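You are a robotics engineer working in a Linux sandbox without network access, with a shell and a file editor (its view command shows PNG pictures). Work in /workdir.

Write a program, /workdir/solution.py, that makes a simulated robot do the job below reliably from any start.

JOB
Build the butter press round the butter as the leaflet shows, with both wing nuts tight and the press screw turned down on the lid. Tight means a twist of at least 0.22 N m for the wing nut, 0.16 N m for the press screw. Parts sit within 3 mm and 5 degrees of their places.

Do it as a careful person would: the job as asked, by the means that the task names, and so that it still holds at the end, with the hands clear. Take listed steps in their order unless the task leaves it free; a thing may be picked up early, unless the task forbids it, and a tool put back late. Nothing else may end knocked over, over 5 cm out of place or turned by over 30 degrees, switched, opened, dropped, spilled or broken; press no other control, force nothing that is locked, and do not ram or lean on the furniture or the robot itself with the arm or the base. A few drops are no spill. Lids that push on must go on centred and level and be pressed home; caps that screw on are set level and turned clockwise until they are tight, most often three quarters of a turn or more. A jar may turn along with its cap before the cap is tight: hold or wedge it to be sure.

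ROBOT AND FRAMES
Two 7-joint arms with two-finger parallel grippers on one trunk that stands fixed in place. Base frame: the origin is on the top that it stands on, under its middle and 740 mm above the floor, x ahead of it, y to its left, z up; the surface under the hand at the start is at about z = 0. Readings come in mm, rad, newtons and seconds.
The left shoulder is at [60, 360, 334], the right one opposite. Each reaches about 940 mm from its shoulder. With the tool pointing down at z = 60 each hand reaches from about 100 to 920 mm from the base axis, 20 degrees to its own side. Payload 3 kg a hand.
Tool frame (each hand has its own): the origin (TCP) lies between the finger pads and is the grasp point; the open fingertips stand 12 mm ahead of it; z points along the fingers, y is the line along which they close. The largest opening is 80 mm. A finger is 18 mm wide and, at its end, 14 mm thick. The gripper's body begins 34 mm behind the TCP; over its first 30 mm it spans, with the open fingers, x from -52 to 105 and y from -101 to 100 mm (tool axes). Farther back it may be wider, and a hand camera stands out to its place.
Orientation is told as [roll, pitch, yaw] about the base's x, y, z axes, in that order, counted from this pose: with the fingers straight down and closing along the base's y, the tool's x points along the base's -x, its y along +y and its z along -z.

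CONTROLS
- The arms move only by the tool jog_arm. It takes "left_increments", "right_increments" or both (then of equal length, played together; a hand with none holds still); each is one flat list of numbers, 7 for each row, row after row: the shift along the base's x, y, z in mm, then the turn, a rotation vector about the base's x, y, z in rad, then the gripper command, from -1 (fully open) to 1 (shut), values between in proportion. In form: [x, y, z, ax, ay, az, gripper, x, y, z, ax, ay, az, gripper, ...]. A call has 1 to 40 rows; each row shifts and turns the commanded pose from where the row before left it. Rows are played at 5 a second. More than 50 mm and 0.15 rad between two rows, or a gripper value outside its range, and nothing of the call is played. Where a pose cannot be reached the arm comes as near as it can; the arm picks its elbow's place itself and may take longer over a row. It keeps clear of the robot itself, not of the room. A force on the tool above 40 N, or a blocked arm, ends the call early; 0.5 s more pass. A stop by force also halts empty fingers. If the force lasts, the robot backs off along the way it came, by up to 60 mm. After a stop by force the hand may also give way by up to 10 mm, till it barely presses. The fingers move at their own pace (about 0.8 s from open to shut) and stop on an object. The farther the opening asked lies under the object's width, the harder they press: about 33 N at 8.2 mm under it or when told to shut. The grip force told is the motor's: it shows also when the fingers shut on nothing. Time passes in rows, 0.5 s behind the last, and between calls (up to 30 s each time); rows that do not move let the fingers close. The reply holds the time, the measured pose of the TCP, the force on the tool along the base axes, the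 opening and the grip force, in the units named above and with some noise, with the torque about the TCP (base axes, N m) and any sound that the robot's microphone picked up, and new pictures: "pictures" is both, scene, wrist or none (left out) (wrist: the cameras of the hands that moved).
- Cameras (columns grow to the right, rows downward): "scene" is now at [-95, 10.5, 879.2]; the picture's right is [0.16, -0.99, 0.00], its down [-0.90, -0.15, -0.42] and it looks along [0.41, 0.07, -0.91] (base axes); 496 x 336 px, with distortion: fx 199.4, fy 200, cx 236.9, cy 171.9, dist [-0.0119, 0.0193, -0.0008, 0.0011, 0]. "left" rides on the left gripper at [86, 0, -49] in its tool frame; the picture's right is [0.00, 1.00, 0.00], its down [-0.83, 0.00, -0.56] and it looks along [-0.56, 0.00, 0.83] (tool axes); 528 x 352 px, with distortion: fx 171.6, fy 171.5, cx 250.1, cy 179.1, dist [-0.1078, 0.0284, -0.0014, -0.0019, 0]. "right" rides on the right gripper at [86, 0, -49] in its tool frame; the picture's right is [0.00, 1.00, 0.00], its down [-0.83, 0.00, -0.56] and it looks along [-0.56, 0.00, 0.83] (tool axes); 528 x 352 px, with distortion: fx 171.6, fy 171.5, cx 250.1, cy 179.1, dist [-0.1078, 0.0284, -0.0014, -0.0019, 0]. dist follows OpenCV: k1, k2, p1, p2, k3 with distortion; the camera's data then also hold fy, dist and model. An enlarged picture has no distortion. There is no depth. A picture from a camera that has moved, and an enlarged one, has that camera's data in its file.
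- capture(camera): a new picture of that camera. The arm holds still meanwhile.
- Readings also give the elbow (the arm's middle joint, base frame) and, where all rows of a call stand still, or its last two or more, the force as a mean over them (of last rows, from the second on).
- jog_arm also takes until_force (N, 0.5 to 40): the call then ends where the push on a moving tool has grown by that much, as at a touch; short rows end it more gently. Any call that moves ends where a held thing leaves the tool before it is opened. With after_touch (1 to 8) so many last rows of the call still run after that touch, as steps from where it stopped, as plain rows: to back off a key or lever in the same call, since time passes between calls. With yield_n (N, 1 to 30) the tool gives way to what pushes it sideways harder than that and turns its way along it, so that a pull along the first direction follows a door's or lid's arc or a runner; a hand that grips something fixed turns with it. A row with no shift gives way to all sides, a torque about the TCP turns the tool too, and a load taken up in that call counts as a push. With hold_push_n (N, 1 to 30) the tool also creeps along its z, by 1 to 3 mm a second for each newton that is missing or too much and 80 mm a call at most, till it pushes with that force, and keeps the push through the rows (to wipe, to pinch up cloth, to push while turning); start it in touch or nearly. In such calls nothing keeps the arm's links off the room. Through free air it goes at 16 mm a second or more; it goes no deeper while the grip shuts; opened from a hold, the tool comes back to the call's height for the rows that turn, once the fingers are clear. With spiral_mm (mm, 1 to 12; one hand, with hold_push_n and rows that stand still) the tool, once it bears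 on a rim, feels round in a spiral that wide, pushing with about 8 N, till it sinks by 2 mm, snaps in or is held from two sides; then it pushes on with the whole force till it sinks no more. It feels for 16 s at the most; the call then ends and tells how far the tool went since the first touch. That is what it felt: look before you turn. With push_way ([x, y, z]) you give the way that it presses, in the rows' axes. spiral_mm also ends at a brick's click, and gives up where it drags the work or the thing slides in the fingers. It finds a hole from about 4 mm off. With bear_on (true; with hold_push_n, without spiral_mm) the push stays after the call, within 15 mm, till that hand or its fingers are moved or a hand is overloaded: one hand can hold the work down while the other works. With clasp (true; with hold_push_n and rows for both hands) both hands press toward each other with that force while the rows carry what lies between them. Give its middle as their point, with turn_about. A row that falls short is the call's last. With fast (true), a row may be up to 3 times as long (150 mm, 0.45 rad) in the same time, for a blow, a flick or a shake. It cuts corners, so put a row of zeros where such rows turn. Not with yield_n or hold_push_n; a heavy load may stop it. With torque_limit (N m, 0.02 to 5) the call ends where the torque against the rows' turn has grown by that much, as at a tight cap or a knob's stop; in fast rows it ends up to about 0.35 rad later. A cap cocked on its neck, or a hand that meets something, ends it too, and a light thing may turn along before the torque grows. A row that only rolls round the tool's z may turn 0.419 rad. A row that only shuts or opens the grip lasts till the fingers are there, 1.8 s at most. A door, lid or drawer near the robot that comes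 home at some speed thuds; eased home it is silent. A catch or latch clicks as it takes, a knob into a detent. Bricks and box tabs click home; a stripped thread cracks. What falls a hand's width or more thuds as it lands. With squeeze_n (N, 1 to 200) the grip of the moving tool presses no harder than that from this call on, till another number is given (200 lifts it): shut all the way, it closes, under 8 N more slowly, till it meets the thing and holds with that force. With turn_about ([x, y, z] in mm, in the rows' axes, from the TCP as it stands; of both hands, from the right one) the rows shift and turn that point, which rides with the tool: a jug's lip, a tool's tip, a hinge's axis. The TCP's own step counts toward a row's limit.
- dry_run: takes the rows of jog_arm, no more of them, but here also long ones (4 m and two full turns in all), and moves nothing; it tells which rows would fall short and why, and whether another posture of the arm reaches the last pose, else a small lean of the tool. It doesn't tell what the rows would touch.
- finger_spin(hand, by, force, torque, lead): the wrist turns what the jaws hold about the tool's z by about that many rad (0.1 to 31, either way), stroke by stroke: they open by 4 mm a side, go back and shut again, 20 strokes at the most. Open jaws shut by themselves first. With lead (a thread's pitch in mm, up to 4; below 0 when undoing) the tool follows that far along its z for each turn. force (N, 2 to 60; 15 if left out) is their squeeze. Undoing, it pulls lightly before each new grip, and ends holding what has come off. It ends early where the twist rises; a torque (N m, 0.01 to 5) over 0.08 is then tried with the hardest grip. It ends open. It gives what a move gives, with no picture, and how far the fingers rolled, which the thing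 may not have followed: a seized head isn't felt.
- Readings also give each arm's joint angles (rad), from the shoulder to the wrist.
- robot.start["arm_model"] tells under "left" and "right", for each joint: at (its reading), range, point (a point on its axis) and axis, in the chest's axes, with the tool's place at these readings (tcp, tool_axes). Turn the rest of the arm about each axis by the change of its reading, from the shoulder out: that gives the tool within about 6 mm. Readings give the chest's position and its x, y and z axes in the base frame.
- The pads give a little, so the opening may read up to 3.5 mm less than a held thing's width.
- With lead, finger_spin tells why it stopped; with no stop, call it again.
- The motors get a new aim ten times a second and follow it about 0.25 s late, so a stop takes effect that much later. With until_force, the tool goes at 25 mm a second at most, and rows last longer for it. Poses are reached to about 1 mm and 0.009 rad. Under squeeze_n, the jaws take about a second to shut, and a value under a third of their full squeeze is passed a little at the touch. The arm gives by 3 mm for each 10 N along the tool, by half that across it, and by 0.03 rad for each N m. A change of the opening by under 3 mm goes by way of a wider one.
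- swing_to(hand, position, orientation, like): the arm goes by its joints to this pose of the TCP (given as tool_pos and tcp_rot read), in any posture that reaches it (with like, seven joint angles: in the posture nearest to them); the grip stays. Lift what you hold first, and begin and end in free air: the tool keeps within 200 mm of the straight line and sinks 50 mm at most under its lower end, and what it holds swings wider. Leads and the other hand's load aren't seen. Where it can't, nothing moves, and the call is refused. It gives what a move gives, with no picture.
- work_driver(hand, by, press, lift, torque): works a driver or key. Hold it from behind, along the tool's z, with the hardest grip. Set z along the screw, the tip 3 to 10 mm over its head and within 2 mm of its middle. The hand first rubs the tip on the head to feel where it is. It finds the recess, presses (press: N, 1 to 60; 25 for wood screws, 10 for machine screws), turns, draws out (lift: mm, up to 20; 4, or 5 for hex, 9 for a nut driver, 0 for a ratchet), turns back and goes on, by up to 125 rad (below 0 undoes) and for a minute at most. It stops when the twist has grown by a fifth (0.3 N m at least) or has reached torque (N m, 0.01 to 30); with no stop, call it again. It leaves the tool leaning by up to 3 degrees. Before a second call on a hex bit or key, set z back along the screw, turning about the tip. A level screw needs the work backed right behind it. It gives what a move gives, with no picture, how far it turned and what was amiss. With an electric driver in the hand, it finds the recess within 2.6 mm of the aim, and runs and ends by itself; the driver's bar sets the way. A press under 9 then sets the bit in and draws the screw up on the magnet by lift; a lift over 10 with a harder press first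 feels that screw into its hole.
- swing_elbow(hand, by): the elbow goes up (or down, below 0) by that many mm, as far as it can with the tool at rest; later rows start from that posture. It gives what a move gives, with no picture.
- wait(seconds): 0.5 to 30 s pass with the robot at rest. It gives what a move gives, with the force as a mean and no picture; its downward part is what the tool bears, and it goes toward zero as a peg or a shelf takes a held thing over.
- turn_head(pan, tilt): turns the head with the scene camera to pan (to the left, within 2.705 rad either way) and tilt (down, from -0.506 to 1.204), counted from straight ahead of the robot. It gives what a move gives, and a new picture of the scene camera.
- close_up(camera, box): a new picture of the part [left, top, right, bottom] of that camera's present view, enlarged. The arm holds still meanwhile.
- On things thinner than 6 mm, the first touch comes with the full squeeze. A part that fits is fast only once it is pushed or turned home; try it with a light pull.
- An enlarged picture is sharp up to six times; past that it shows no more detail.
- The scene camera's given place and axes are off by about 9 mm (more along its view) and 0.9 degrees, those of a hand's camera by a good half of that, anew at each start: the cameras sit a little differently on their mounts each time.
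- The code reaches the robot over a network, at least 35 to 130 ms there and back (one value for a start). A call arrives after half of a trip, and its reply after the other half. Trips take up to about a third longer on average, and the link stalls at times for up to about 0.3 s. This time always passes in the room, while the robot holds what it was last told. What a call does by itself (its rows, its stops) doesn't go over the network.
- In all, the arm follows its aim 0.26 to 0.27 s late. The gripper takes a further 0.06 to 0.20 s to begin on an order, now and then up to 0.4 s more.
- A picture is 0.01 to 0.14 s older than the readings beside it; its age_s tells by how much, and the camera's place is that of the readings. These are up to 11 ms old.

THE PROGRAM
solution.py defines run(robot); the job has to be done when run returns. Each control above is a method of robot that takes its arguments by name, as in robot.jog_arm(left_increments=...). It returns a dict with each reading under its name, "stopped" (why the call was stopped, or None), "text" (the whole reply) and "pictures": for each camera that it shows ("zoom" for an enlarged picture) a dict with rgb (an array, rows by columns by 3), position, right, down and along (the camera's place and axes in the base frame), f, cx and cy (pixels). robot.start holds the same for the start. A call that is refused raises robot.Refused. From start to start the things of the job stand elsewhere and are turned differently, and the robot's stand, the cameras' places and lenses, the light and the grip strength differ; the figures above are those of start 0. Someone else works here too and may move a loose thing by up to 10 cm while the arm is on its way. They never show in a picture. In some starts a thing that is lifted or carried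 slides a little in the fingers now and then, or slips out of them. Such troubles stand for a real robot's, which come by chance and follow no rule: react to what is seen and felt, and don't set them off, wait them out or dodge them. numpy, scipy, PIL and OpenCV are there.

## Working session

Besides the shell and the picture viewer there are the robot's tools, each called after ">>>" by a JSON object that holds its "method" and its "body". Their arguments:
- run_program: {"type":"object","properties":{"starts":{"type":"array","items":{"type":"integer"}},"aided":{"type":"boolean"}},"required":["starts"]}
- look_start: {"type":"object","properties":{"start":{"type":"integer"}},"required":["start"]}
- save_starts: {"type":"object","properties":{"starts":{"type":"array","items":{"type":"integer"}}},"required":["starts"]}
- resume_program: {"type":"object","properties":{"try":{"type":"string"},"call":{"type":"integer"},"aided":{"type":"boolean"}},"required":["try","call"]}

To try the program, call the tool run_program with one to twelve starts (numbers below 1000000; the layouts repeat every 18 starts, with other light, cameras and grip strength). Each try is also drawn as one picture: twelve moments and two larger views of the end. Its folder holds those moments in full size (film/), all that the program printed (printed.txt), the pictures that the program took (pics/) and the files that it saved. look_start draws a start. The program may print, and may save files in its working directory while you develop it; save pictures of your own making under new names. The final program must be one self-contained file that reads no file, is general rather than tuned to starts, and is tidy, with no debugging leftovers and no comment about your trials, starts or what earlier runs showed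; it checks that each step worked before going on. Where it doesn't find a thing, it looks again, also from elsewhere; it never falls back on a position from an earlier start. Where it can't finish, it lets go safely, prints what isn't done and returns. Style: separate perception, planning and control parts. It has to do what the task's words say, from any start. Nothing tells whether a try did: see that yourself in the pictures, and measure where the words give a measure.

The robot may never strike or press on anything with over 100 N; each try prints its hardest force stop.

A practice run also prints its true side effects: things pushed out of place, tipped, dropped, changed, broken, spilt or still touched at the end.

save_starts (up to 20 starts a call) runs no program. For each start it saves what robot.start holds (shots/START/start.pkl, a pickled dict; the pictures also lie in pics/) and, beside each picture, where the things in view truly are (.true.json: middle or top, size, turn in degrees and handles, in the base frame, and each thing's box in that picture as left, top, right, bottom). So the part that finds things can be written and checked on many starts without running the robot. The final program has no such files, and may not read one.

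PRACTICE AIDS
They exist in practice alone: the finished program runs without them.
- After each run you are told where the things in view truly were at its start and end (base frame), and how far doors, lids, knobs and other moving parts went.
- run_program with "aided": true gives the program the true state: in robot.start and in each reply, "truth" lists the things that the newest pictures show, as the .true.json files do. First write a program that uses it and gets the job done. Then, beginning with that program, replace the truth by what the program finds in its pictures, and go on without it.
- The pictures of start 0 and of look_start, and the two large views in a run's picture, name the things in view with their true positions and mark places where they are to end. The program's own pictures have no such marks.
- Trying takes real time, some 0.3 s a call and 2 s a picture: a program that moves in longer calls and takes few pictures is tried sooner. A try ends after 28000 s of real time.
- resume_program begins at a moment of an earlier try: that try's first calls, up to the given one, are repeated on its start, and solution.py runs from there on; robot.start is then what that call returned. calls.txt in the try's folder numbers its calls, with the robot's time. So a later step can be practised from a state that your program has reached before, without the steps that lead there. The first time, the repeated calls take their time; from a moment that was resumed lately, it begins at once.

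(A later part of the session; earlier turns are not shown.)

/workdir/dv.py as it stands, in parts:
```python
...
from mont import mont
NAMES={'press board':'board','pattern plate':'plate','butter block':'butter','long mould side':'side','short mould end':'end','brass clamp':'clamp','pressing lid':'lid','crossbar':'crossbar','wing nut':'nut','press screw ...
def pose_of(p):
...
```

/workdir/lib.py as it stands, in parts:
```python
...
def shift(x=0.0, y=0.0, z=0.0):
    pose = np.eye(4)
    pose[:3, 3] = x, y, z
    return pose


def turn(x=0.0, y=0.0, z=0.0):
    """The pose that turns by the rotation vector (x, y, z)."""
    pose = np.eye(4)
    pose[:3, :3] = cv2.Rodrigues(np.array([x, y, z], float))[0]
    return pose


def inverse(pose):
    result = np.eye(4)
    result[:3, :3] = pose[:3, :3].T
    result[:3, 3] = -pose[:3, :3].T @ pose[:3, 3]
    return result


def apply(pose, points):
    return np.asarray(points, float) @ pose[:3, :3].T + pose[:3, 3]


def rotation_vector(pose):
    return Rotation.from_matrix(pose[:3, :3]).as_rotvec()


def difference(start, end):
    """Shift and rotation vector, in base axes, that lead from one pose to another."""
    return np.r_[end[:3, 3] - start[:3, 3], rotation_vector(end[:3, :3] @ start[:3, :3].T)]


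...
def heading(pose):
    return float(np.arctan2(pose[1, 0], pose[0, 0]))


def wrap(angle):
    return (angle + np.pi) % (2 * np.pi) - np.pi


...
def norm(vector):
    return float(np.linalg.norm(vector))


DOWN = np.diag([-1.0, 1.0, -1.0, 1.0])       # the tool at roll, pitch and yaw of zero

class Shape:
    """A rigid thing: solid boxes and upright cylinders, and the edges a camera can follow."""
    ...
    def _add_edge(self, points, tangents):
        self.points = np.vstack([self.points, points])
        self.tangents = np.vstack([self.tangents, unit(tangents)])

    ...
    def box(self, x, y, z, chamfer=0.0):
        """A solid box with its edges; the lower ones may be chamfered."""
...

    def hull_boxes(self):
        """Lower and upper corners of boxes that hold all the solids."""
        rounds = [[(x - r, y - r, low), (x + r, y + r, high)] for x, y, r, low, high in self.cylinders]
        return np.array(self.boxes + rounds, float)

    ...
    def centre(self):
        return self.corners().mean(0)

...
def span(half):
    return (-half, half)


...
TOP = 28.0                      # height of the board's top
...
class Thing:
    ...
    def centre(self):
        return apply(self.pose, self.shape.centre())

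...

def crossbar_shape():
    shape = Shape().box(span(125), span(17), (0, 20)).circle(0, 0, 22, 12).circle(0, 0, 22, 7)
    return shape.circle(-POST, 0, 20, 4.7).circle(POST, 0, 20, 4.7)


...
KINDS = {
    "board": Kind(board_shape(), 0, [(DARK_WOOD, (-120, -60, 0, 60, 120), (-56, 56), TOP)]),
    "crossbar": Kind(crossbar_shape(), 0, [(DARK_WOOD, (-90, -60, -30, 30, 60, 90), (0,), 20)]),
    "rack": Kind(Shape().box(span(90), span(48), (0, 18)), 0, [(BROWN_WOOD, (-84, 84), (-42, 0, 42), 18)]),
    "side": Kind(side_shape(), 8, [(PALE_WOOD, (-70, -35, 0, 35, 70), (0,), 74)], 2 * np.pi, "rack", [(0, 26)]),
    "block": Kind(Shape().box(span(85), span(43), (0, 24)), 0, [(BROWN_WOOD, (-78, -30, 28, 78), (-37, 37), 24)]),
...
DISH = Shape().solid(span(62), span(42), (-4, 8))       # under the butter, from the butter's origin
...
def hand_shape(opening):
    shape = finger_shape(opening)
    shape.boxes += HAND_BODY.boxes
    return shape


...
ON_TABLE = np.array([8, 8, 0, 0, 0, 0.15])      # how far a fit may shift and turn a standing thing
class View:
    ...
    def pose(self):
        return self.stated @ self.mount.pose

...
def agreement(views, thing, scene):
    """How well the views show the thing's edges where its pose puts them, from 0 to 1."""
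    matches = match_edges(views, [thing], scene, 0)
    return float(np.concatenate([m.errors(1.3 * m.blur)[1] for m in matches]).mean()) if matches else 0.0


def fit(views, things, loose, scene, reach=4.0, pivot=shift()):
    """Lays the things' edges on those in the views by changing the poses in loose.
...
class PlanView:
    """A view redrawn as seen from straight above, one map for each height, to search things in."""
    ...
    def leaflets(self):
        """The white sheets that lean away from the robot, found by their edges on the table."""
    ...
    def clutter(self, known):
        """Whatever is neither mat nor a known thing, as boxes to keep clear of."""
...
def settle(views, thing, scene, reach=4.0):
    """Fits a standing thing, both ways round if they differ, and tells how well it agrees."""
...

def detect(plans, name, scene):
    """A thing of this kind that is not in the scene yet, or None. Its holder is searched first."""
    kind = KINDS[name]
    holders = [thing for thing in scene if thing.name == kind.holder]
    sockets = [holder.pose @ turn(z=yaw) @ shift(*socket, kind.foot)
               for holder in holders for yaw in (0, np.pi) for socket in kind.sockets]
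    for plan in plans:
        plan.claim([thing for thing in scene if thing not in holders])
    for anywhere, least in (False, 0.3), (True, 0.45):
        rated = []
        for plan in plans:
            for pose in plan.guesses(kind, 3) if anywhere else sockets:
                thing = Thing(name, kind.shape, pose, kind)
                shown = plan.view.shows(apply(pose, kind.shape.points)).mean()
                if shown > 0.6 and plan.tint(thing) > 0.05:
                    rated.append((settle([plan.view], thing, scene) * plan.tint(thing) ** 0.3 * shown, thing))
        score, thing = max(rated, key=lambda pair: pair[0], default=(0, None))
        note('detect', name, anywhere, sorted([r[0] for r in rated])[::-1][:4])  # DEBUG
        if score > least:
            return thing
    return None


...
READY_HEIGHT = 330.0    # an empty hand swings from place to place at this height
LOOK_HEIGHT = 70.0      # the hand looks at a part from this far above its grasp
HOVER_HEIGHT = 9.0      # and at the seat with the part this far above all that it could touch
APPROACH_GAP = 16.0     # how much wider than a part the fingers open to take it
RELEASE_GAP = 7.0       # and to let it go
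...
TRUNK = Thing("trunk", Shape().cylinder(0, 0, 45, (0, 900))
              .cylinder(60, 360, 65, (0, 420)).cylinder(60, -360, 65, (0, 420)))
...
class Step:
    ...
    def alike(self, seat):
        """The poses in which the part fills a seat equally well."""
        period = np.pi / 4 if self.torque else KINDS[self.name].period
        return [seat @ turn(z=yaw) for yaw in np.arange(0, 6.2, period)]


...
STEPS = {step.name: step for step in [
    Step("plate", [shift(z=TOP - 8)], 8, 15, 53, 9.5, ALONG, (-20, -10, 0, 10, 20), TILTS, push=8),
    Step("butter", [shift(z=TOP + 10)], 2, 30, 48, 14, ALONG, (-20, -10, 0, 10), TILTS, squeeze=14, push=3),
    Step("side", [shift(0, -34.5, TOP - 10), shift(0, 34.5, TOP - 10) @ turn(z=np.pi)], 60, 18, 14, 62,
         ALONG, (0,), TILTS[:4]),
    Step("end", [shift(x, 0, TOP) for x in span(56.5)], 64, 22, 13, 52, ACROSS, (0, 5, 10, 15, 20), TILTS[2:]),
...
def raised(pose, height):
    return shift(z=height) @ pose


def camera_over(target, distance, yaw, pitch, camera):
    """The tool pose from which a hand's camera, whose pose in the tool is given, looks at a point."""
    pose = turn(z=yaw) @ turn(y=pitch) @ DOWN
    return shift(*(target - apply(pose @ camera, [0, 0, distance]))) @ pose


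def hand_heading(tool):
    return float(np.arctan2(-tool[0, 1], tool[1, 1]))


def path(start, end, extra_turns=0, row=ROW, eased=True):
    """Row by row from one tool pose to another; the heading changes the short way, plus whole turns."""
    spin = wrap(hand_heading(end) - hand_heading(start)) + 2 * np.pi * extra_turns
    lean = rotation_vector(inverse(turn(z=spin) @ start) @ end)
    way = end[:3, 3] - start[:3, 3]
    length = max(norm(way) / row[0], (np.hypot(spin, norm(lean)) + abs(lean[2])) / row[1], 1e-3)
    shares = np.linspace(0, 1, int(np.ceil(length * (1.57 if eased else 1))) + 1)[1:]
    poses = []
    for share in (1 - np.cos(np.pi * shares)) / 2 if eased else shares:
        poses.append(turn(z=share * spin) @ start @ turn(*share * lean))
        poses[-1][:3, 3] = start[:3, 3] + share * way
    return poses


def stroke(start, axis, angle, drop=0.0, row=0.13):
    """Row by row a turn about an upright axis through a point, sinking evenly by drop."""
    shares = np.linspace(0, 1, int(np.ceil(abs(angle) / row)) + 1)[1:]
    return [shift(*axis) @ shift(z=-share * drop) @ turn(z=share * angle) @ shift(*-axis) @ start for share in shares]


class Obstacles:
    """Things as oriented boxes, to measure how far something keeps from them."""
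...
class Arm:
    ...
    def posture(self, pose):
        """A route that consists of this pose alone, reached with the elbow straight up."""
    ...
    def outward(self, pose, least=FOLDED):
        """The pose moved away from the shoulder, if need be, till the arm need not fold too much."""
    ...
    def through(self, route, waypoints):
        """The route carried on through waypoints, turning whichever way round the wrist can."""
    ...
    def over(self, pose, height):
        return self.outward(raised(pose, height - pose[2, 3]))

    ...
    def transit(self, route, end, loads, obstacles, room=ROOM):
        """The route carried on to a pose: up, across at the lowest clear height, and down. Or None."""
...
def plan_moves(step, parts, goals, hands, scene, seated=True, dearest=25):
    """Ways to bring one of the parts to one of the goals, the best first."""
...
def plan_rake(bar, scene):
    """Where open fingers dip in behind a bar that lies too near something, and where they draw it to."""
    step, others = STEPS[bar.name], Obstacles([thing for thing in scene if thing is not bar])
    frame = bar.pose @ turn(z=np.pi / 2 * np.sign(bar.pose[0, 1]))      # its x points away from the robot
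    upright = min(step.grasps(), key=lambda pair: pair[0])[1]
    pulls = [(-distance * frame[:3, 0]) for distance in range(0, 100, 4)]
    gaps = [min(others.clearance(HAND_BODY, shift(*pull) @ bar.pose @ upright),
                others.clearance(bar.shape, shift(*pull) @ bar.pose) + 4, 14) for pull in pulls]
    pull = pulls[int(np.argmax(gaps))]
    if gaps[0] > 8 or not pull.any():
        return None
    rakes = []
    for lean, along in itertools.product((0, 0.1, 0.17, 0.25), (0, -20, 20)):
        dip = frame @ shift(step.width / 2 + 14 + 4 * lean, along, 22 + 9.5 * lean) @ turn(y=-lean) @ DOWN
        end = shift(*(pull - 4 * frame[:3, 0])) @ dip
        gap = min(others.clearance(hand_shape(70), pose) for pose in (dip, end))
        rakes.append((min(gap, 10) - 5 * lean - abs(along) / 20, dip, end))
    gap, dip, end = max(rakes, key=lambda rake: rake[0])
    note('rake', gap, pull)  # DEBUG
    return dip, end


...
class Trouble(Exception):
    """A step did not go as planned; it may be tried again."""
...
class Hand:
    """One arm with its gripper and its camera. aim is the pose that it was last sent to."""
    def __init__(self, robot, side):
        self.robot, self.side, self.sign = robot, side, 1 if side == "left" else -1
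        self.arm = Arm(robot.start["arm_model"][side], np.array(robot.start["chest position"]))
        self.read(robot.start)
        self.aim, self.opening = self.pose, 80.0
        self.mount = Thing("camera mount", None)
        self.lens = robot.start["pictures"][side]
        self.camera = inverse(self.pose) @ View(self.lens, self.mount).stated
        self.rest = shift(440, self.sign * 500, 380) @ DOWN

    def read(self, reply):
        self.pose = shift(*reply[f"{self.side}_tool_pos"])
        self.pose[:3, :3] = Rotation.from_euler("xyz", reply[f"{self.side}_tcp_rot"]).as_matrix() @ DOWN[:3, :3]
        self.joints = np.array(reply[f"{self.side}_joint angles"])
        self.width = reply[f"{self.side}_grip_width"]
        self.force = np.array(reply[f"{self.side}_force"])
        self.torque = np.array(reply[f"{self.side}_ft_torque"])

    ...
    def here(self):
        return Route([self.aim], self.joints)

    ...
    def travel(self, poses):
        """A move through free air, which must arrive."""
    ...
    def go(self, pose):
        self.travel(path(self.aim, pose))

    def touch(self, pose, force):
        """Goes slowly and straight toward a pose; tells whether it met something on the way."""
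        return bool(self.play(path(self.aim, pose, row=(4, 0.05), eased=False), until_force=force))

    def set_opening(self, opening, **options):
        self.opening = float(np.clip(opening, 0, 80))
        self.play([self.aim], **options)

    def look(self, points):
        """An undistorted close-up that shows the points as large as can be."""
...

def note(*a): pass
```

View /workdir/tmp/b.png

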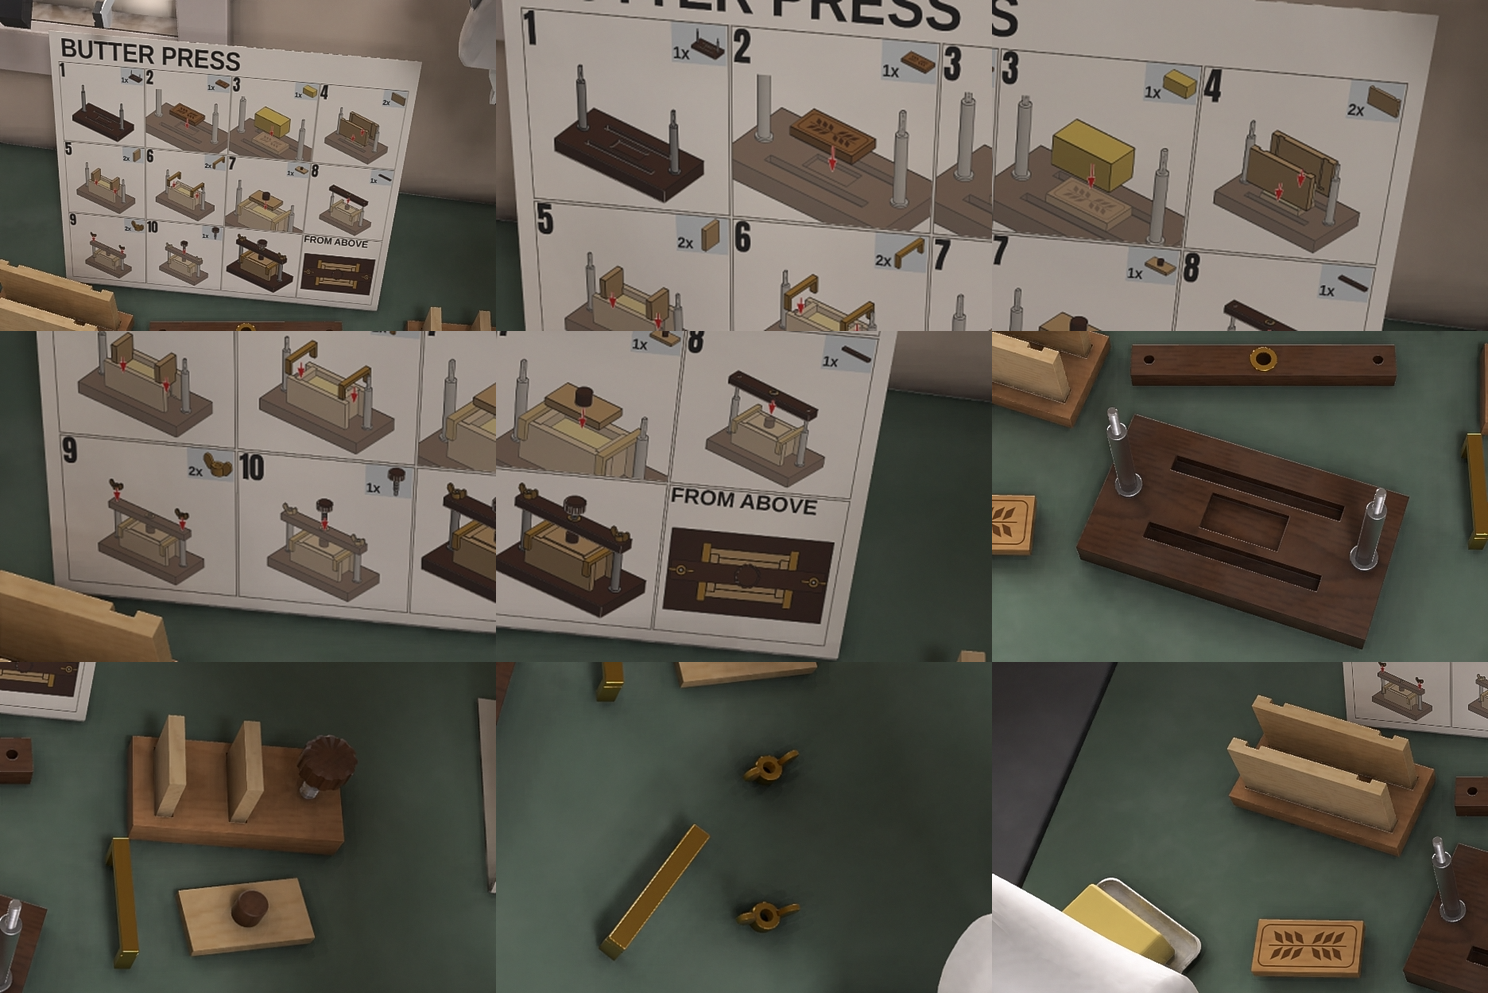

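```bash
cd /workdir && python - <<'EOF'
import re
p='src/a_geometry.py'; s=open(p).read()
s=s.replace('''    def hull_boxes(self):''','''    def joined(self, other, pose):
        """This shape together with another that stands upright in it."""
        whole = Shape()
        corners = (apply(pose, list(itertools.product(*box.T))) for box in other.boxes)
        whole.boxes = self.boxes + [np.array([points.min(0), points.max(0)]) for points in corners]
        whole.cylinders = self.cylinders + [(*apply(pose, [x, y, 0])[:2], radius, low + pose[2, 3], high + pose[2, 3])
                                            for x, y, radius, low, high in other.cylinders]
        whole._add_edge(self.points, self.tangents)
        whole._add_edge(apply(pose, other.points), other.tangents @ pose[:3, :3].T)
        return whole

    def hull_boxes(self):''')
s=s.replace('''DOWN = np.diag''','''def lean(pose):
    """How far a pose's z is from upright."""
    return float(np.arccos(min(abs(pose[2, 2]), 1)))


DOWN = np.diag''')
open(p,'w').write(s)

p='src/d_planning.py'; s=open(p).read()
s=s.replace("    lean = rotation_vector(inverse(turn(z=spin) @ start) @ end)","    tip = rotation_vector(inverse(turn(z=spin) @ start) @ end)")
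s=s.replace("(np.hypot(spin, norm(lean)) + abs(lean[2]))","(np.hypot(spin, norm(tip)) + abs(tip[2]))").replace("turn(*share * lean)","turn(*share * tip)")
s=s.replace("for lean, along in","for tilt, along in").replace("14 + 4 * lean, along, 22 + 9.5 * lean) @ turn(y=-lean)","14 + 4 * tilt, along, 22 + 9.5 * tilt) @ turn(y=-tilt)").replace("- 5 * lean -","- 5 * tilt -")
open(p,'w').write(s)

p='src/c_perception.py'; s=open(p).read()
s=s.replace('''def detect(plans, name, scene):''','''def overlaps(thing, scene):
    """Whether the thing's middle lies within another part of the kit, other than its holder."""
    for other in scene:
        if other.kind and other.name != thing.kind.holder:
            middle, corners = apply(inverse(other.pose), thing.centre()), other.shape.corners()
            if (middle > corners.min(0) - 3).all() and (middle < corners.max(0) + 3).all():
                return True
    return False


def detect(plans, name, scene, least=0.45):''')
s=s.replace("for anywhere, least in (False, 0.3), (True, 0.45):","for anywhere, least in (False, 0.3), (True, least):")
s=s.replace("score, thing = max(rated, key=lambda pair: pair[0], default=(0, None))","rated = [(score, thing) for score, thing in rated if not overlaps(thing, scene)]\n        score, thing = max(rated, key=lambda pair: pair[0], default=(0, None))")
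open(p,'w').write(s)

p='src/e_control.py'; s=open(p).read()
s=s.replace("self.rest = shift(440, self.sign * 500, 380) @ DOWN","self.rest = shift(200, self.sign * 730, 420) @ turn(z=self.sign * 1.2) @ DOWN")
s=s.replace('''    def touch(self, pose, force):''','''    def swing(self, pose):
        """Takes the empty hand to a pose high up, with the arm in its usual posture."""
        if self.pose[2, 3] < READY_HEIGHT - 10:
            self.travel(self.arm.through(self.here(), [self.arm.over(self.aim, READY_HEIGHT)]).poses[1:])
        angles = Rotation.from_matrix((pose @ DOWN)[:3, :3]).as_euler("xyz")
        try:
            reply = self.robot.swing_to(hand=self.side, position=pose[:3, 3].tolist(), orientation=angles.tolist(),
                                        like=self.arm.posture(pose).joints.tolist())
        except self.robot.Refused as refusal:
            note('refused', refusal)  # DEBUG
            raise Trouble("the arm cannot swing there") from refusal
        self.read(reply)
        self.aim = self.pose
        note('swing', self.side, difference(self.pose, pose), self.joints - self.arm.posture(pose).joints)  # DEBUG
        if reply["stopped"]:
            raise Trouble("the hand met something on its way")

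    def retire(self):
        """Takes the hand out of the other one's way."""
        if norm(self.pose[:3, 3] - self.rest[:3, 3]) > 20:
            self.swing(self.rest)

    def trim(self, pose):
        """Goes to a pose close by as exactly as the arm can."""
        for _ in range(3):
            error = difference(self.pose, pose)
            if norm(error[:2]) < 0.3 and abs(error[2]) < 1 and norm(error[3:]) < 0.004:
                break
            self.aim = self.pose
            self.go(pose)
            note('trim', error, difference(self.pose, pose))  # DEBUG

    def touch(self, pose, force):''')
open(p,'w').write(s)
EOF
cat > src/f_job.py <<'EOF'


# ======================================================================================
# The job
# ======================================================================================

MOUNT_PLAY = np.array([5, 5, 10, 0.012, 0.012, 0.012])      # how far a camera may sit from its stated pose
IN_HAND = np.array([4, 0.6, 4, 0.01, 0.1, 0.01])            # and a part from where it was gripped, in tool axes
PRESS_PLAY = np.array([3, 3, 0.3, 0.002, 0.002, 0.03])


class Job:
    """Keeps track of the things on the table and works through the leaflet."""

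    def __init__(self, robot):
        self.hands = self.left, self.right = Hand(robot, "left"), Hand(robot, "right")
        self.press = None       # the board with all that is built on it
        self.things = []        # all else on the table
        self.open_seats = {name: list(step.seats) for name, step in STEPS.items()}

    @property
    def scene(self):
        return [self.press, TRUNK] + self.things

    def others(self, part):
        return [thing for thing in self.scene if thing is not part]

    def take_turn(self, hand):
        for other in self.hands:
            if other is not hand:
                other.retire()

    # ---- Looking over the table ----

    def overview(self, hand, x, y):
        """A view from high above a point of the table."""
        self.take_turn(hand)
        hand.swing(camera_over(np.array([x + 64, y, 0]), 440, 0, 0.596, hand.camera))
        hand.set_opening(80)
        return hand.look([(x + a, y + b, 0) for a in span(240) for b in span(340)])

    def calibrate(self):
        """Finds the board, and from views round it how the two cameras really sit."""
        views = []
        for hand in self.hands:
            hand.go(shift(480, hand.sign * 300, 400) @ DOWN)
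        for hand in self.hands:
            views.append(self.overview(hand, 336, 60))
            self.press = self.press or detect([PlanView(views[-1])], "board", [], least=0.3)
            if not self.press:
                raise Trouble("the board was not found")
            middle = apply(self.press.pose, [0, 0, 40])
            for yaw, pitch in (-1.4, 0.45), (0.3, 0.05):
                hand.go(camera_over(middle, 300, hand.sign * yaw, pitch, hand.camera))
                views.append(hand.look(apply(self.press.pose, self.press.shape.corners())))
        loose = {self.press: ON_TABLE, self.left.mount: MOUNT_PLAY, self.right.mount: MOUNT_PLAY}
        fit(views, [self.press], loose, [self.press], 12)
        scores = [agreement([view], self.press, []) for view in views]
        note('calibrated', scores, [difference(shift(), hand.mount.pose) for hand in self.hands], self.press)  # DEBUG
        if min(scores) < 0.5:
            raise Trouble("the views of the board do not agree")

    def survey(self):
        """Lists anew all that stands on the table."""
        plans = [PlanView(self.overview(*place)) for place in
                 ((self.right, 336, 60), (self.right, 336, -240), (self.left, 336, 360))]
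        found = [self.press] + [leaflet for plan in plans for leaflet in plan.leaflets()]
        for name in list(KINDS)[1:]:
            for _ in self.open_seats.get(name, [None]):
                thing = detect(plans, name, found)
                note('found', name, thing)  # DEBUG
                if thing:
                    found.append(thing)
                    if name == "butter":
                        found.append(Thing("dish", DISH, thing.pose))
        self.things = found[1:] + [box for plan in plans for box in plan.clutter(found)]

    # ---- Taking and carrying ----

    def choose(self, step):
        parts = [thing for thing in self.things if thing.name == step.name]
        if not parts:
            raise Trouble(f"the {step.name} was not found")
        goals = [self.press.pose @ pose for seat in self.open_seats[step.name] for pose in step.alike(seat)]
        plan = next(plan_moves(step, parts, goals, self.hands, self.scene), None)
        if not plan:
            raise Trouble(f"no hand can bring the {step.name} to its place")
        note('plan', step.name, plan.hand.side, plan.cost, plan.grasp[:3, 3], lean(plan.grasp), plan.route.room)  # DEBUG
        return plan

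    def pick(self, step, plan):
        """Takes the part and lifts it; tells its pose in the tool's frame."""
        hand, part = plan.hand, plan.part
        self.take_turn(hand)
        hand.swing(plan.route.poses[0])
        hand.opening = step.width + APPROACH_GAP
        hand.travel(hand.arm.through(hand.here(), [hand.arm.outward(raised(part.pose @ plan.grasp, LOOK_HEIGHT))]).poses[1:])
        view = hand.look(apply(part.pose, 1.3 * part.shape.corners()))
        before = part.pose
        score = settle([view], part, self.scene)
        note('close look', score, difference(before, part.pose), part, view)  # DEBUG
        if score < 0.45 or abs(wrap(heading(part.pose) - heading(before))) > 0.5:
            raise Trouble(f"the {step.name} is not where it was")
        tool = part.pose @ plan.grasp
        hand.travel(hand.arm.through(hand.here(), [raised(tool, step.depth)]).poses[1:])
        if hand.touch(tool, 5):
            raise Trouble(f"the fingers met something beside the {step.name}")
        hand.set_opening(0, squeeze_n=step.squeeze)
        note('gripped', hand.width, difference(hand.pose, tool), hand.force, hand.torque)  # DEBUG
        if not -4.5 < hand.width - step.width < 2:
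            raise Trouble(f"the fingers did not get the {step.name}")
        held = inverse(hand.pose) @ part.pose
        held[1, 3] = inverse(plan.grasp)[1, 3]
        hand.travel(path(hand.aim, raised(hand.aim, step.depth), row=(8, 0.1)))
        note('lifted', hand.width, hand.force, hand.torque)  # DEBUG
        return held

    def carry(self, step, plan, held, goal):
        """Brings the held part to a pose."""
        hand = plan.hand
        loads = [(hand_shape(step.width), shift()), (plan.part.shape, held)]
        route = hand.arm.transit(hand.here(), goal @ inverse(held), loads, Obstacles(self.others(plan.part)), room=0)
        if not route:
            raise Trouble(f"there is no clear way for the {step.name}")
        hand.travel(route.poses[1:])

    # ---- Fitting ----

    def sight(self, step, plan, held, seat):
        """Measures the held part and the press in one picture; tells the part's pose in the tool's frame."""
        hand, part = plan.hand, plan.part
        part.pose = hand.pose @ held
        corners = 1.2 * part.shape.corners()
        view = hand.look(np.vstack([apply(part.pose, corners), apply(self.press.pose @ seat, corners),
                                    apply(self.press.pose, [(x, y, TOP) for x in span(80) for y in span(45)])]))
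        before = self.press.pose
        fit([view], [self.press], {self.press: PRESS_PLAY}, self.scene)
        play = IN_HAND + [0, 0, 0, 0, 0, 0.2 * (step.name in ("lid", "nut"))]
        fit([view], [part], {part: play}, self.scene, pivot=inverse(held))
        note('sight', agreement([view], self.press, self.scene), difference(before, self.press.pose), agreement([view], part, self.scene), difference(held, inverse(hand.pose) @ part.pose), view, part, self.press)  # DEBUG
        self.press.pose = shift(*self.press.pose[:2, 3]) @ turn(z=heading(self.press.pose))
        return inverse(hand.pose) @ part.pose

    def insert(self, step, plan, held, seat):
        hand = plan.hand
        home = self.press.pose @ seat @ inverse(held)
        hand.trim(raised(home, step.entry + 3))
        for attempt in range(4):
            hand.touch(raised(hand.aim, home[2, 3] - 6 - hand.aim[2, 3]), step.push)
            hand.play([hand.aim] * 2)
            note('insert', difference(home, hand.pose), hand.force, hand.torque)  # DEBUG
            if step.torque or hand.pose[2, 3] < home[2, 3] + 1.5:
                return
        raise Trouble(f"the {step.name} does not go in")

    def tighten(self, step, plan, held):
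        hand = plan.hand
        for count in range(30):
            start = hand.pose
            hand.aim = start
            axis = (start @ held)[:3, 3]
            stopped = hand.play(stroke(start, axis, -np.pi, row=0.2 if lean(start) < 0.02 else 0.13), torque_limit=step.torque, hold_push_n=step.push)
            note('stroke', count, hand.pose[:3, 3], hand_heading(hand.pose), hand.force, hand.torque, hand.width, stopped, hand.reply["text"])  # DEBUG
            if stopped:
                return
            hand.aim = hand.pose
            hand.set_opening(52)
            hand.travel(stroke(hand.aim, axis, np.pi, row=0.4 if lean(start) < 0.02 else 0.13))
            hand.set_opening(0)
        raise Trouble(f"the {step.name} does not come tight")

    def release(self, step, plan):
        hand = plan.hand
        hand.set_opening(step.width + RELEASE_GAP)
        hand.travel(path(hand.aim, raised(hand.aim, step.depth), row=(8, 0.1)))
        hand.travel(hand.arm.through(hand.here(), [hand.arm.outward(raised(hand.aim, 40))]).poses[1:])

    def verify(self, step, plan, seat):
        hand, part = plan.hand, plan.part
        view = hand.look(apply(self.press.pose, self.press.shape.corners()))
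        fit([view], [self.press], {self.press: PRESS_PLAY}, self.scene)
        part.pose = self.press.pose @ seat
        fit([view], [part], {part: np.array([3, 3, 3, 0.05, 0.05, 0.05])}, self.scene)
        note('verify', agreement([view], part, self.scene), difference(seat, inverse(self.press.pose) @ part.pose), view, part, self.press)  # DEBUG
        self.press.pose = shift(*self.press.pose[:2, 3]) @ turn(z=heading(self.press.pose))

    def fit_part(self, step):
        plan = self.choose(step)
        seat = inverse(self.press.pose) @ plan.goal
        held = self.pick(step, plan)
        self.carry(step, plan, held, raised(plan.goal, step.entry + HOVER_HEIGHT))
        held = self.sight(step, plan, held, seat)
        self.insert(step, plan, held, seat)
        if step.torque:
            self.tighten(step, plan, held)
        self.release(step, plan)
        self.verify(step, plan, seat)
        self.things.remove(plan.part)
        self.press.shape = self.press.shape.joined(plan.part.shape, seat)
        seats = self.open_seats[step.name]
        del seats[int(np.argmin([norm((other - seat)[:3, 3]) for other in seats]))]

    def work(self):
        if not self.press:
            self.calibrate()
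            self.survey()
        for step in STEPS.values():
            while self.open_seats[step.name]:
                checkpoint(self)  # DEBUG
                self.fit_part(step)


def run(robot):
    Job(robot).work()
EOF
cat > dev.py <<'EOF'


import pickle, time, traceback, os, copy
RESUME = None
_log, _views, _state = [], [], dict(calls=0, clock=0, truth=None, job=None)
NAMES={'press board':'board','pattern plate':'plate','butter block':'butter','long mould side':'side','short mould end':'end','brass clamp':'clamp','pressing lid':'lid','crossbar':'crossbar','wing nut':'nut','press screw':'screw','grooved block':'rack','holding block':'block'}
def _fmt(a):
    if isinstance(a, Thing):
        s = f"<{a.name} {_fmt(a.pose[:3,3])} {np.degrees(heading(a.pose)):.1f}"
        c = [t for t in _state['truth'] or [] if NAMES.get(t['name']) == a.name]
        if c:
            t = min(c, key=lambda t: norm(np.array(t['centre']) - a.centre()))
            s += f" err {_fmt(a.centre() - t['centre'])} {(np.degrees(heading(a.pose)) - t['yaw'] + 90) % 180 - 90:.1f} t{t['tilt']}"
        return s + ">"
    if isinstance(a, View): return f"v{a.number}"
    if isinstance(a, np.ndarray) and a.shape == (6,): return _fmt(a[:3]) + '(' + ' '.join('%.0f' % (1000 * v) for v in a[3:]) + ')'
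    if isinstance(a, (list, tuple, np.ndarray)): return '[' + ' '.join(_fmt(v) for v in a) + ']'
    if isinstance(a, (float, np.floating)): return ('%.2f' if abs(a) < 3 else '%.1f') % a
    return str(a)
def note(*a):
    _out.write(f"{_state['calls']:4d} {_state['clock']:6.1f} " + ' '.join(_fmt(x) for x in a) + '\n'); _out.flush()
    for v in a:
        if isinstance(v, View) and _state['job'] and _state['job'].press:
            _views.append((a[0], v.number, [copy.copy(t) for t in _state['job'].scene], [copy.copy(t) for t in a if isinstance(t, Thing)], v.mount.pose.copy()))
_shots = {}
_look = Hand.look
def _logged_look(self, points):
    v = _look(self, points); v.number = _state['calls']
    _shots[v.number] = dict(pic=_state['pic'], hand=self.side, pose=self.pose, width=self.width, mount=self.mount.pose, truth=_state['truth'])
    return v
Hand.look = _logged_look
class Proxy:
    def __init__(s, robot): s._r, s.start, s.Refused = robot, robot.start, robot.Refused
    def __getattr__(s, name):
        if name.startswith('_'): raise AttributeError(name)
        def call(**k):
            _state['calls'] += 1
            r = getattr(s._r, name)(**k)
            _state['clock'] = r.get('clock', _state['clock'])
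            if r.get('pictures'):
                _state['pic'] = list(r['pictures'].values())[0]
                if r.get('truth'): _state['truth'] = r['truth']
            return r
        return call
def checkpoint(job):
    robots = [h.robot for h in job.hands]
    for h in job.hands: h.robot = None; h.arm.descents = {}; h.reply = None
    _dump((job, _state['calls']), f"state{_state['calls']}.pkl")
    for h, r in zip(job.hands, robots): h.robot = r
    note('CHECKPOINT')
_CLASSES = {c.__name__: c for c in (Job, Hand, Arm, Thing, Shape, Kind, Route, Plan)}
class _P(pickle.Pickler):
    def persistent_id(s, o): return o.__name__ if isinstance(o, type) and _CLASSES.get(o.__name__) is o else None
    def reducer_override(s, o):
        if _CLASSES.get(type(o).__name__) is type(o): return object.__new__, (type(o),), o.__dict__
        return NotImplemented
class _U(pickle.Unpickler):
    def persistent_load(s, n): return _CLASSES[n]
def _dump(o, f):
    with open(f, 'wb') as h: _P(h).dump(o)
def load(f):
    with open(f, 'rb') as h: return _U(h).load()
def run(robot):
    global _out
    _out = open('log.txt', 'w'); robot = Proxy(robot); t0 = time.time()
    if RESUME:
        job, _state['calls'] = load(RESUME)
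        for h in job.hands: h.robot = robot
    else: job = Job(robot)
    _state['job'] = job
    try: job.work()
    except Exception as e:
        note('FAILED', traceback.format_exc()); print('FAILED', repr(e))
    note('END', time.time() - t0, time.process_time())
    _dump((_shots, _views), 'views.pkl')
EOF
cat > build.py <<'EOF'
import glob,sys,re
def text(files): return ''.join(open(f).read() for f in files)
src=text(sorted(glob.glob('/workdir/src/[a-y]_*.py')))
dev=open('/workdir/dev.py').read()
open('/workdir/lib.py','w').write(src+dev+'\ndef note(*a): pass\n')
if len(sys.argv)>1:
    if sys.argv[1]=='final': out=''.join(l for l in src.splitlines(True) if not l.rstrip().endswith('# DEBUG'))
    else:
        out=src+dev
        if len(sys.argv)>2: out=out.replace('RESUME = None','RESUME = %r'%('/workdir/runs/'+sys.argv[2]))
        out+=text(sys.argv[3:])
    open('/workdir/solution.py','w').write(out)
EOF
python build.py dev && python -c "import solution" && OMP_NUM_THREADS=1 python t1.py 13 | tail -5;  OMP_NUM_THREADS=1 python t2.py 5 8 16 2>&1 | cut -c1-150
```

```text
[ 1.   0.3 -0.6] 
[ 1.5  0.2 -0.2] 
[ 0.6 -0.2  0.3] 
[-0.  -0.1 12.1] BAD
13.4
start 5
    rake 10.0 [-23.8  -3.    0. ]
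  rake [-27.8  -3.6   0. ] [True, True]
  park [438.   94.5] ('right', np.float64(4.5), array([460., 120.]), 1.85, 26.125420613558575) 5.0479114055633545
   plate [319.3 279.7] left cost 0.9 g [ 0.   0.  23.8] tilt 0.30 body 14.3 9.7 room 0.11 rows 39 t 0.6
   butter [274.8 438.7] left cost 1.4 g [-10.    0.   28.9] tilt 0.45 body 19.2 13.0 room 0.11 rows 58 t 0.4
   side [478.3 381.2] left cost -0.9 g [ 0.  0. 74.] tilt 0.00 body 34.0 10.5 room 0.40 rows 43 t 0.8
   side [427.2 371.3] left cost -0.3 g [ 0.  0. 74.] tilt 0.00 body 87.3 10.5 room 0.21 rows 65 t 0.4
   end [ 462.7 -230.4] right cost 2.2 g [  0.  -15.   67.3] tilt 0.60 body 16.3 12.0 room 0.87 rows 41 t 0.6
   end [ 472.7 -171.1] right cost 6.9 g [  0.  -15.   66.9] tilt 0.45 body 27.2 3.9 room 0.36 rows 35 t 0.3
   clamp [ 289.9 -185.5] right cost 2.5 g [  0.  -15.   45.1] tilt 0.60 body 22.5 12.0 room 0.52 rows 41 t 0.8
   clamp [ 260.2 -121.7] left cost 3.8 g [ 0.  20.  44.7] tilt 0.45 body 28.4 11.0 room 0.71 rows 33 t 0.3
   lid [ 325.3 -303.7] right cost 0.9 g [ 0.   0.  29.3] tilt 0.15 body 40.7 8.4 room 0.10 rows 42 t 1.0
   crossbar [460. 120.] right cost 4.1 g [20.   0.  18.1] tilt 0.50 body 9.4 15.0 room 0.82 rows 32 t 0.1
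   nut [ 200.7 -203.6] left cost 0.8 g [ 0.   0.  13.5] tilt 0.00 body 13.5 35.5 room 0.46 rows 62 t 1.7
   RELAY nut [ 215.3 -337.1] None 7.365637302398682
   nut NONE [array([ 215.3, -337.1])] 7.4
   screw [ 453.3 -286.8] right cost -0.9 g [ 0.  0. 65.] tilt 0.00 body 40.3 43.0 room 0.18 rows 65 t 1.5
start 8
    rake 10.0 [-23.4  -5.5  -0. ]
  rake [-27.3  -6.4  -0. ] [True, True]
  park [451.7  -6.9] ('right', np.float64(1.0), array([440.,   0.]), 1.65, 11.415698682322173) 4.545485973358154
   plate [163.7 188.1] right cost 2.3 g [20.   0.  21.5] tilt 0.00 body 21.5 15.0 room 0.96 rows 34 t 0.4
   butter [320.7 438.5] left cost 6.4 g [10.  -0.  28.9] tilt 0.45 body 3.8 13.0 room 0.11 rows 47 t 2.9
   side [488.6 349.5] left cost -0.8 g [ 0.  0. 74.] tilt 0.00 body 34.0 10.5 room 0.34 rows 41 t 0.3
   side [437.  345.8] left cost -0.3 g [ 0.  0. 74.] tilt 0.00 body 50.4 10.5 room 0.24 rows 67 t 0.4
   end [ 456.7 -236.5] right cost 1.9 g [  0.  -15.   67.3] tilt 0.60 body 15.6 12.0 room 0.86 rows 38 t 0.6
   end [ 452.6 -176.7] right cost 2.1 g [ 0.  15.  67.3] tilt 0.60 body 16.2 12.0 room 0.79 rows 34 t 0.3
   clamp [ 329.3 -115.1] right cost 2.7 g [  0.  -15.   45.1] tilt 0.60 body 12.3 12.0 room 0.77 rows 31 t 0.8
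   clamp [ 190.5 -116.4] right cost 3.0 g [  0.  -20.   44.7] tilt 0.45 body 13.4 11.0 room 0.37 rows 37 t 0.4
   lid [ 333.5 -200.6] right cost -0.7 g [ 0.  0. 28.] tilt 0.00 body 38.0 27.1 room 0.18 rows 38 t 0.4
   crossbar [440.   0.] left cost 3.7 g [-20.    0.   18.1] tilt 0.50 body 9.4 15.0 room 0.87 rows 31 t 0.1
   nut [ 243.3 -319.2] left cost 1.9 g [ 0.   0.  13.5] tilt 0.00 body 9.9 35.5 room 0.20 rows 70 t 1.1
   RELAY nut [ 142.8 -247.3] None 7.378311395645142
   nut NONE [array([ 142.8, -247.3])] 7.4
   screw [ 459.3 -294.6] right cost -1.0 g [ 0.  0. 65.] tilt 0.00 body 40.1 43.0 room 0.14 rows 64 t 1.4
start 16
    rake 10.0 [-24.   -0.4  -0. ]
  rake [-28.   -0.4  -0. ] [True, True]
  park [431.6  19.4] ('right', np.float64(3.9), array([440.,  80.]), 1.74, 17.875929870874046) 4.91273045539856
   plate [242.7 286.3] right cost 3.0 g [10.   0.  22.8] tilt 0.15 body 9.9 11.3 room 0.81 rows 40 t 0.4
   butter [242.3 478.2] left cost 5.4 g [ 0.   0.  28.9] tilt 0.45 body 23.9 4.0 room 0.12 rows 57 t 1.4
   side [388.2 317.9] left cost -0.6 g [ 0.  0. 74.] tilt 0.00 body 34.0 10.5 room 0.20 rows 40 t 0.6
   side [439.9 313.8] left cost -0.2 g [ 0.  0. 74.] tilt 0.00 body 30.4 10.5 room 0.28 rows 53 t 0.2
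   end [ 485.9 -256.9] right cost 2.1 g [  0.  -15.   67.3] tilt 0.60 body 27.0 12.0 room 0.92 rows 43 t 0.7
   end [ 468.6 -199.6] right cost 2.5 g [  0.  -15.   67.3] tilt 0.60 body 27.2 12.0 room 0.14 rows 201 t 0.5
   clamp [ 350.4 -188. ] right cost 2.5 g [  0.  -15.   45.1] tilt 0.60 body 28.0 12.0 room 0.79 rows 34 t 0.7
   clamp [ 262.9 -136.2] left cost 4.5 g [ 0.  35.  44.1] tilt 0.30 body 20.7 15.2 room 0.14 rows 38 t 0.3
   lid [ 356.7 -317.5] right cost -0.9 g [ 0.  0. 28.] tilt 0.00 body 20.3 27.1 room 0.12 rows 43 t 0.5
   crossbar [440.  80.] right cost 3.7 g [20.  0. 17.] tilt 0.25 body 8.7 25.7 room 0.97 rows 32 t 0.2
   nut [ 246.7 -256.6] left cost 1.0 g [ 0.   0.  13.5] tilt 0.00 body 13.5 35.5 room 0.10 rows 62 t 0.5
   RELAY nut [ 156.5 -230.5] None 7.3375403881073
   nut NONE [array([ 156.5, -230.5])] 7.3
   screw [ 502.  -312.3] right cost -1.0 g [ 0.  0. 65.] tilt 0.00 body 29.6 43.0 room 0.11 rows 67 t 0.8
```

>>> {"method": "run_program", "body": {"starts": [8], "aided": true}}

```text
start 8: the program ran to its end; ended at 70 s after 32 calls; force stops 0; side effects: none; picture: runs/008_start8/film.png
truly, at the start (base frame, mm): press board middle [328.0, 73.0, 79.0], turned -94.0 degrees; pattern plate middle [160.0, 188.0, 9.0], turned -97.0 degrees; butter block middle [320.0, 437.0, 24.0], turned -69.0 degrees; long mould side middle [437.0, 345.0, 45.0], turned -86.0 degrees; short mould end middle [453.0, -178.0, 40.0], turned -87.0 degrees; brass clamp middle [191.0, -117.0, 18.0], turned -70.0 degrees; long mould side middle [489.0, 349.0, 45.0], turned -86.0 degrees; short mould end middle [457.0, -237.0, 40.0], turned -87.0 degrees; brass clamp middle [330.0, -115.0, 18.0], turned -101.0 degrees; pressing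 lid middle [334.0, -201.0, 17.0], turned -93.0 degrees; crossbar middle [476.0, -2.0, 11.0], turned -77.0 degrees; wing nut middle [144.0, -248.0, 11.0], turned -66.0 degrees; wing nut middle [244.0, -320.0, 11.0], turned -121.0 degrees; press screw middle [460.0, -295.0, 44.0], turned -87.0 degrees; grooved block middle [463.0, 347.0, 9.0], turned -86.0 degrees; leaflet middle [638.0, 70.0, 133.0], turned -90.0 degrees
truly, at the end (base frame, mm): press board middle [328.0, 73.0, 79.0], turned -94.0 degrees; pattern plate middle [160.0, 188.0, 9.0], turned -97.0 degrees; butter block middle [320.0, 437.0, 24.0], turned -69.0 degrees; long mould side middle [437.0, 345.0, 45.0], turned -86.0 degrees; short mould end middle [453.0, -178.0, 40.0], turned -87.0 degrees; brass clamp middle [191.0, -117.0, 18.0], turned -70.0 degrees; long mould side middle [489.0, 349.0, 45.0], turned -86.0 degrees; short mould end middle [457.0, -237.0, 40.0], turned -87.0 degrees; brass clamp middle [330.0, -115.0, 18.0], turned -101.0 degrees; pressing lid middle [334.0, -201.0, 17.0], turned -93.0 degrees; crossbar middle [476.0, -2.0, 11.0], turned -77.0 degrees; wing nut middle [144.0, -248.0, 11.0], turned -66.0 degrees; wing nut middle [244.0, -320.0, 11.0], turned -121.0 degrees; press screw middle [460.0, -295.0, 44.0], turned -87.0 degrees; mill box middle [207.0, -740.0, 77.0], turned -90.0 degrees; burr spindle middle [269.0, -890.0, 80.0], turned -90.0 degrees
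FAILED Trouble('the arm cannot swing there')
```

```bash
cd /workdir && cut -c1-260 runs/008_start8/log.txt | grep -v '^  ' | head -50; grep refused runs/008_start8/log.txt
```

```text
Refused: it found no way there; nothing moved

The above exception was the direct cause of the following exception:

Traceback (most recent call last):
<run_path>.Trouble: the arm cannot swing there

  32   69.9 refused it found no way there; nothing moved
```

```bash
cd /workdir && head -12 runs/008_start8/log.txt | cut -c1-260; cat runs/008_start8/calls.txt | cut -c1-220
```

```text
   3    7.9 swing right [0.40 0.10 -0.20](-3 2 1) [0.02 0.00 -0.02 -0.00 -0.00 0.00 0.01]
   4    9.8 swing left [0.02 0.29 0.30](-2 -1 1) [-0.01 0.00 0.02 -0.00 -0.00 0.00 0.00]
   6   10.6 detect board False []
   6   10.6 detect board True [0.56 0.28 0.23]
  12   27.0 swing left [0.50 0.00 -0.10](4 4 4) [0.02 0.00 -0.02 -0.00 -0.00 0.00 -0.00]
  13   30.9 swing right [0.03 -0.88 0.27](4 -1 0) [-0.01 0.00 0.01 -0.01 -0.01 0.00 0.01]
  19   41.5 calibrated [0.86 0.81 0.84 0.86 0.82 0.83] [[0.15 3.2 8.0](1 -2 5) [-1.49 1.31 2.17](-2 -7 11)] <board [328.1 73.9 0.00] 85.9 err [0.11 0.93 0.00] -0.1 t0>
  21   45.7 swing right [0.03 -0.08 -0.33](2 3 -1) [-0.02 -0.00 0.03 0.00 -0.01 -0.00 0.01]
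  24   48.2 swing right [0.53 0.62 -0.33](-3 2 0) [0.01 -0.00 -0.01 0.00 0.00 -0.00 -0.00]
  27   52.3 swing right [0.50 0.60 -0.30](-1 2 -3) [0.02 0.00 -0.02 -0.00 -0.01 0.00 0.00]
  28   55.0 swing left [-0.08 0.39 0.30](0 1 0) [-0.02 -0.00 0.02 0.00 0.00 -0.00 -0.00]
  30   55.8 detect crossbar False []
1 2.0 s jog_arm
2 4.8 s jog_arm
3 7.9 s swing_to
4 9.8 s swing_to
5 10.6 s jog_arm
6 10.7 s close_up
7 16.3 s jog_arm
8 16.3 s close_up
9 21.6 s jog_arm
10 21.6 s close_up
11 23.2 s jog_arm
12 27.0 s swing_to
13 30.9 s swing_to
14 31.7 s jog_arm
15 31.8 s close_up
16 36.2 s jog_arm
17 36.3 s close_up
18 41.5 s jog_arm
19 41.5 s close_up
20 43.8 s jog_arm
21 45.7 s swing_to
22 46.5 s jog_arm
23 46.5 s close_up
24 48.2 s swing_to
25 49.0 s jog_arm
26 49.1 s close_up
27 52.3 s swing_to
28 55.0 s swing_to
29 55.8 s jog_arm
30 55.8 s close_up
31 69.9 s swing_to
```

View /workdir/runs/008_start8/film.png

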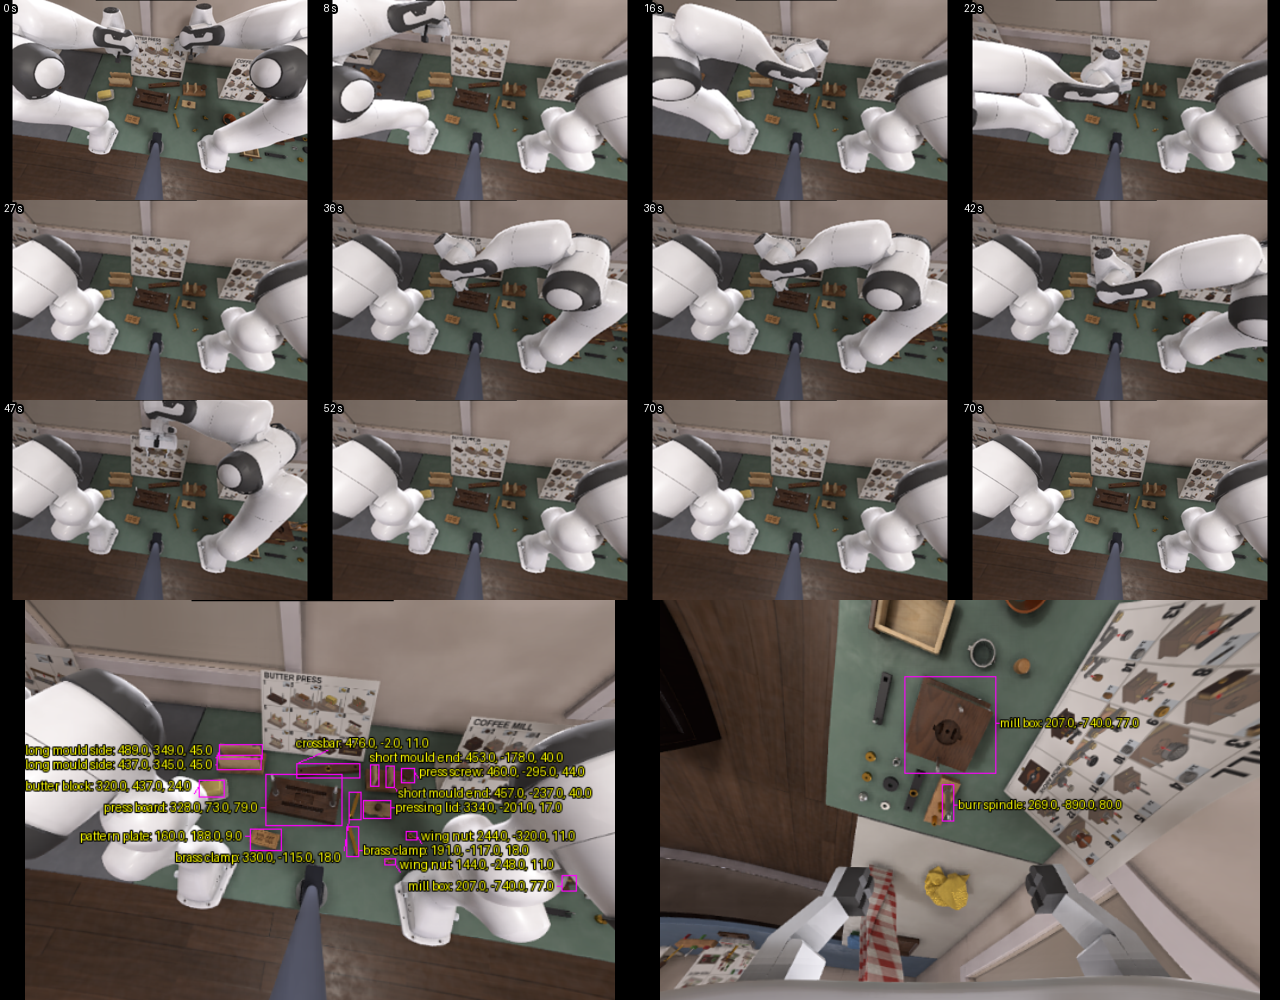

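```bash
cd /workdir && python - <<'EOF'
p='src/e_control.py'; s=open(p).read()
a=s.index("    def swing(self, pose):"); b=s.index("    def retire(self):")
s=s[:a]+'''    def try_swing(self, pose):
        angles = Rotation.from_matrix((pose @ DOWN)[:3, :3]).as_euler("xyz")
        try:
            reply = self.robot.swing_to(hand=self.side, position=pose[:3, 3].tolist(), orientation=angles.tolist(),
                                        like=self.arm.posture(pose).joints.tolist())
        except self.robot.Refused:
            note('refused', self.side, self.pose[:3, 3], pose[:3, 3])  # DEBUG
            return False
        self.read(reply)
        self.aim = self.pose
        if np.abs(self.joints - self.arm.posture(pose).joints).max() > .1: note('swing', self.side, difference(self.pose, pose), self.joints - self.arm.posture(pose).joints)  # DEBUG
        if reply["stopped"]:
            raise Trouble("the hand met something on its way")
        return True

    def swing(self, pose):
        """Takes the empty hand to a pose high up, with the arm in its usual posture."""
        if self.pose[2, 3] < READY_HEIGHT - 10:
            self.travel(self.arm.through(self.here(), [self.arm.over(self.aim, READY_HEIGHT)]).poses[1:])
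        if not (self.try_swing(pose) or self.try_swing(self.front) and self.try_swing(pose)):
            raise Trouble("the arm cannot swing there")

'''+s[b:]
s=s.replace("        self.rest = shift(200","        self.front = shift(480, self.sign * 300, 400) @ DOWN\n        self.rest = shift(200")
open(p,'w').write(s)
p='src/f_job.py'; s=open(p).read()
s=s.replace("hand.go(shift(480, hand.sign * 300, 400) @ DOWN)","hand.go(hand.front)")
open(p,'w').write(s)
EOF
python build.py dev; cat > lg <<'EOF'
#!/bin/bash
# lg RUN [from-call] [to-call] [width]
d=$(ls -d /workdir/runs/$1* | head -1)
grep -v -E ' (detect|found) ' $d/log.txt | awk -v a=${2:-0} -v b=${3:-99999} '($1+0>=a && $1+0<=b) || /^[A-Za-z<]/' | cut -c1-${4:-230}
EOF
chmod +x lg
```

```text
(no output)
```

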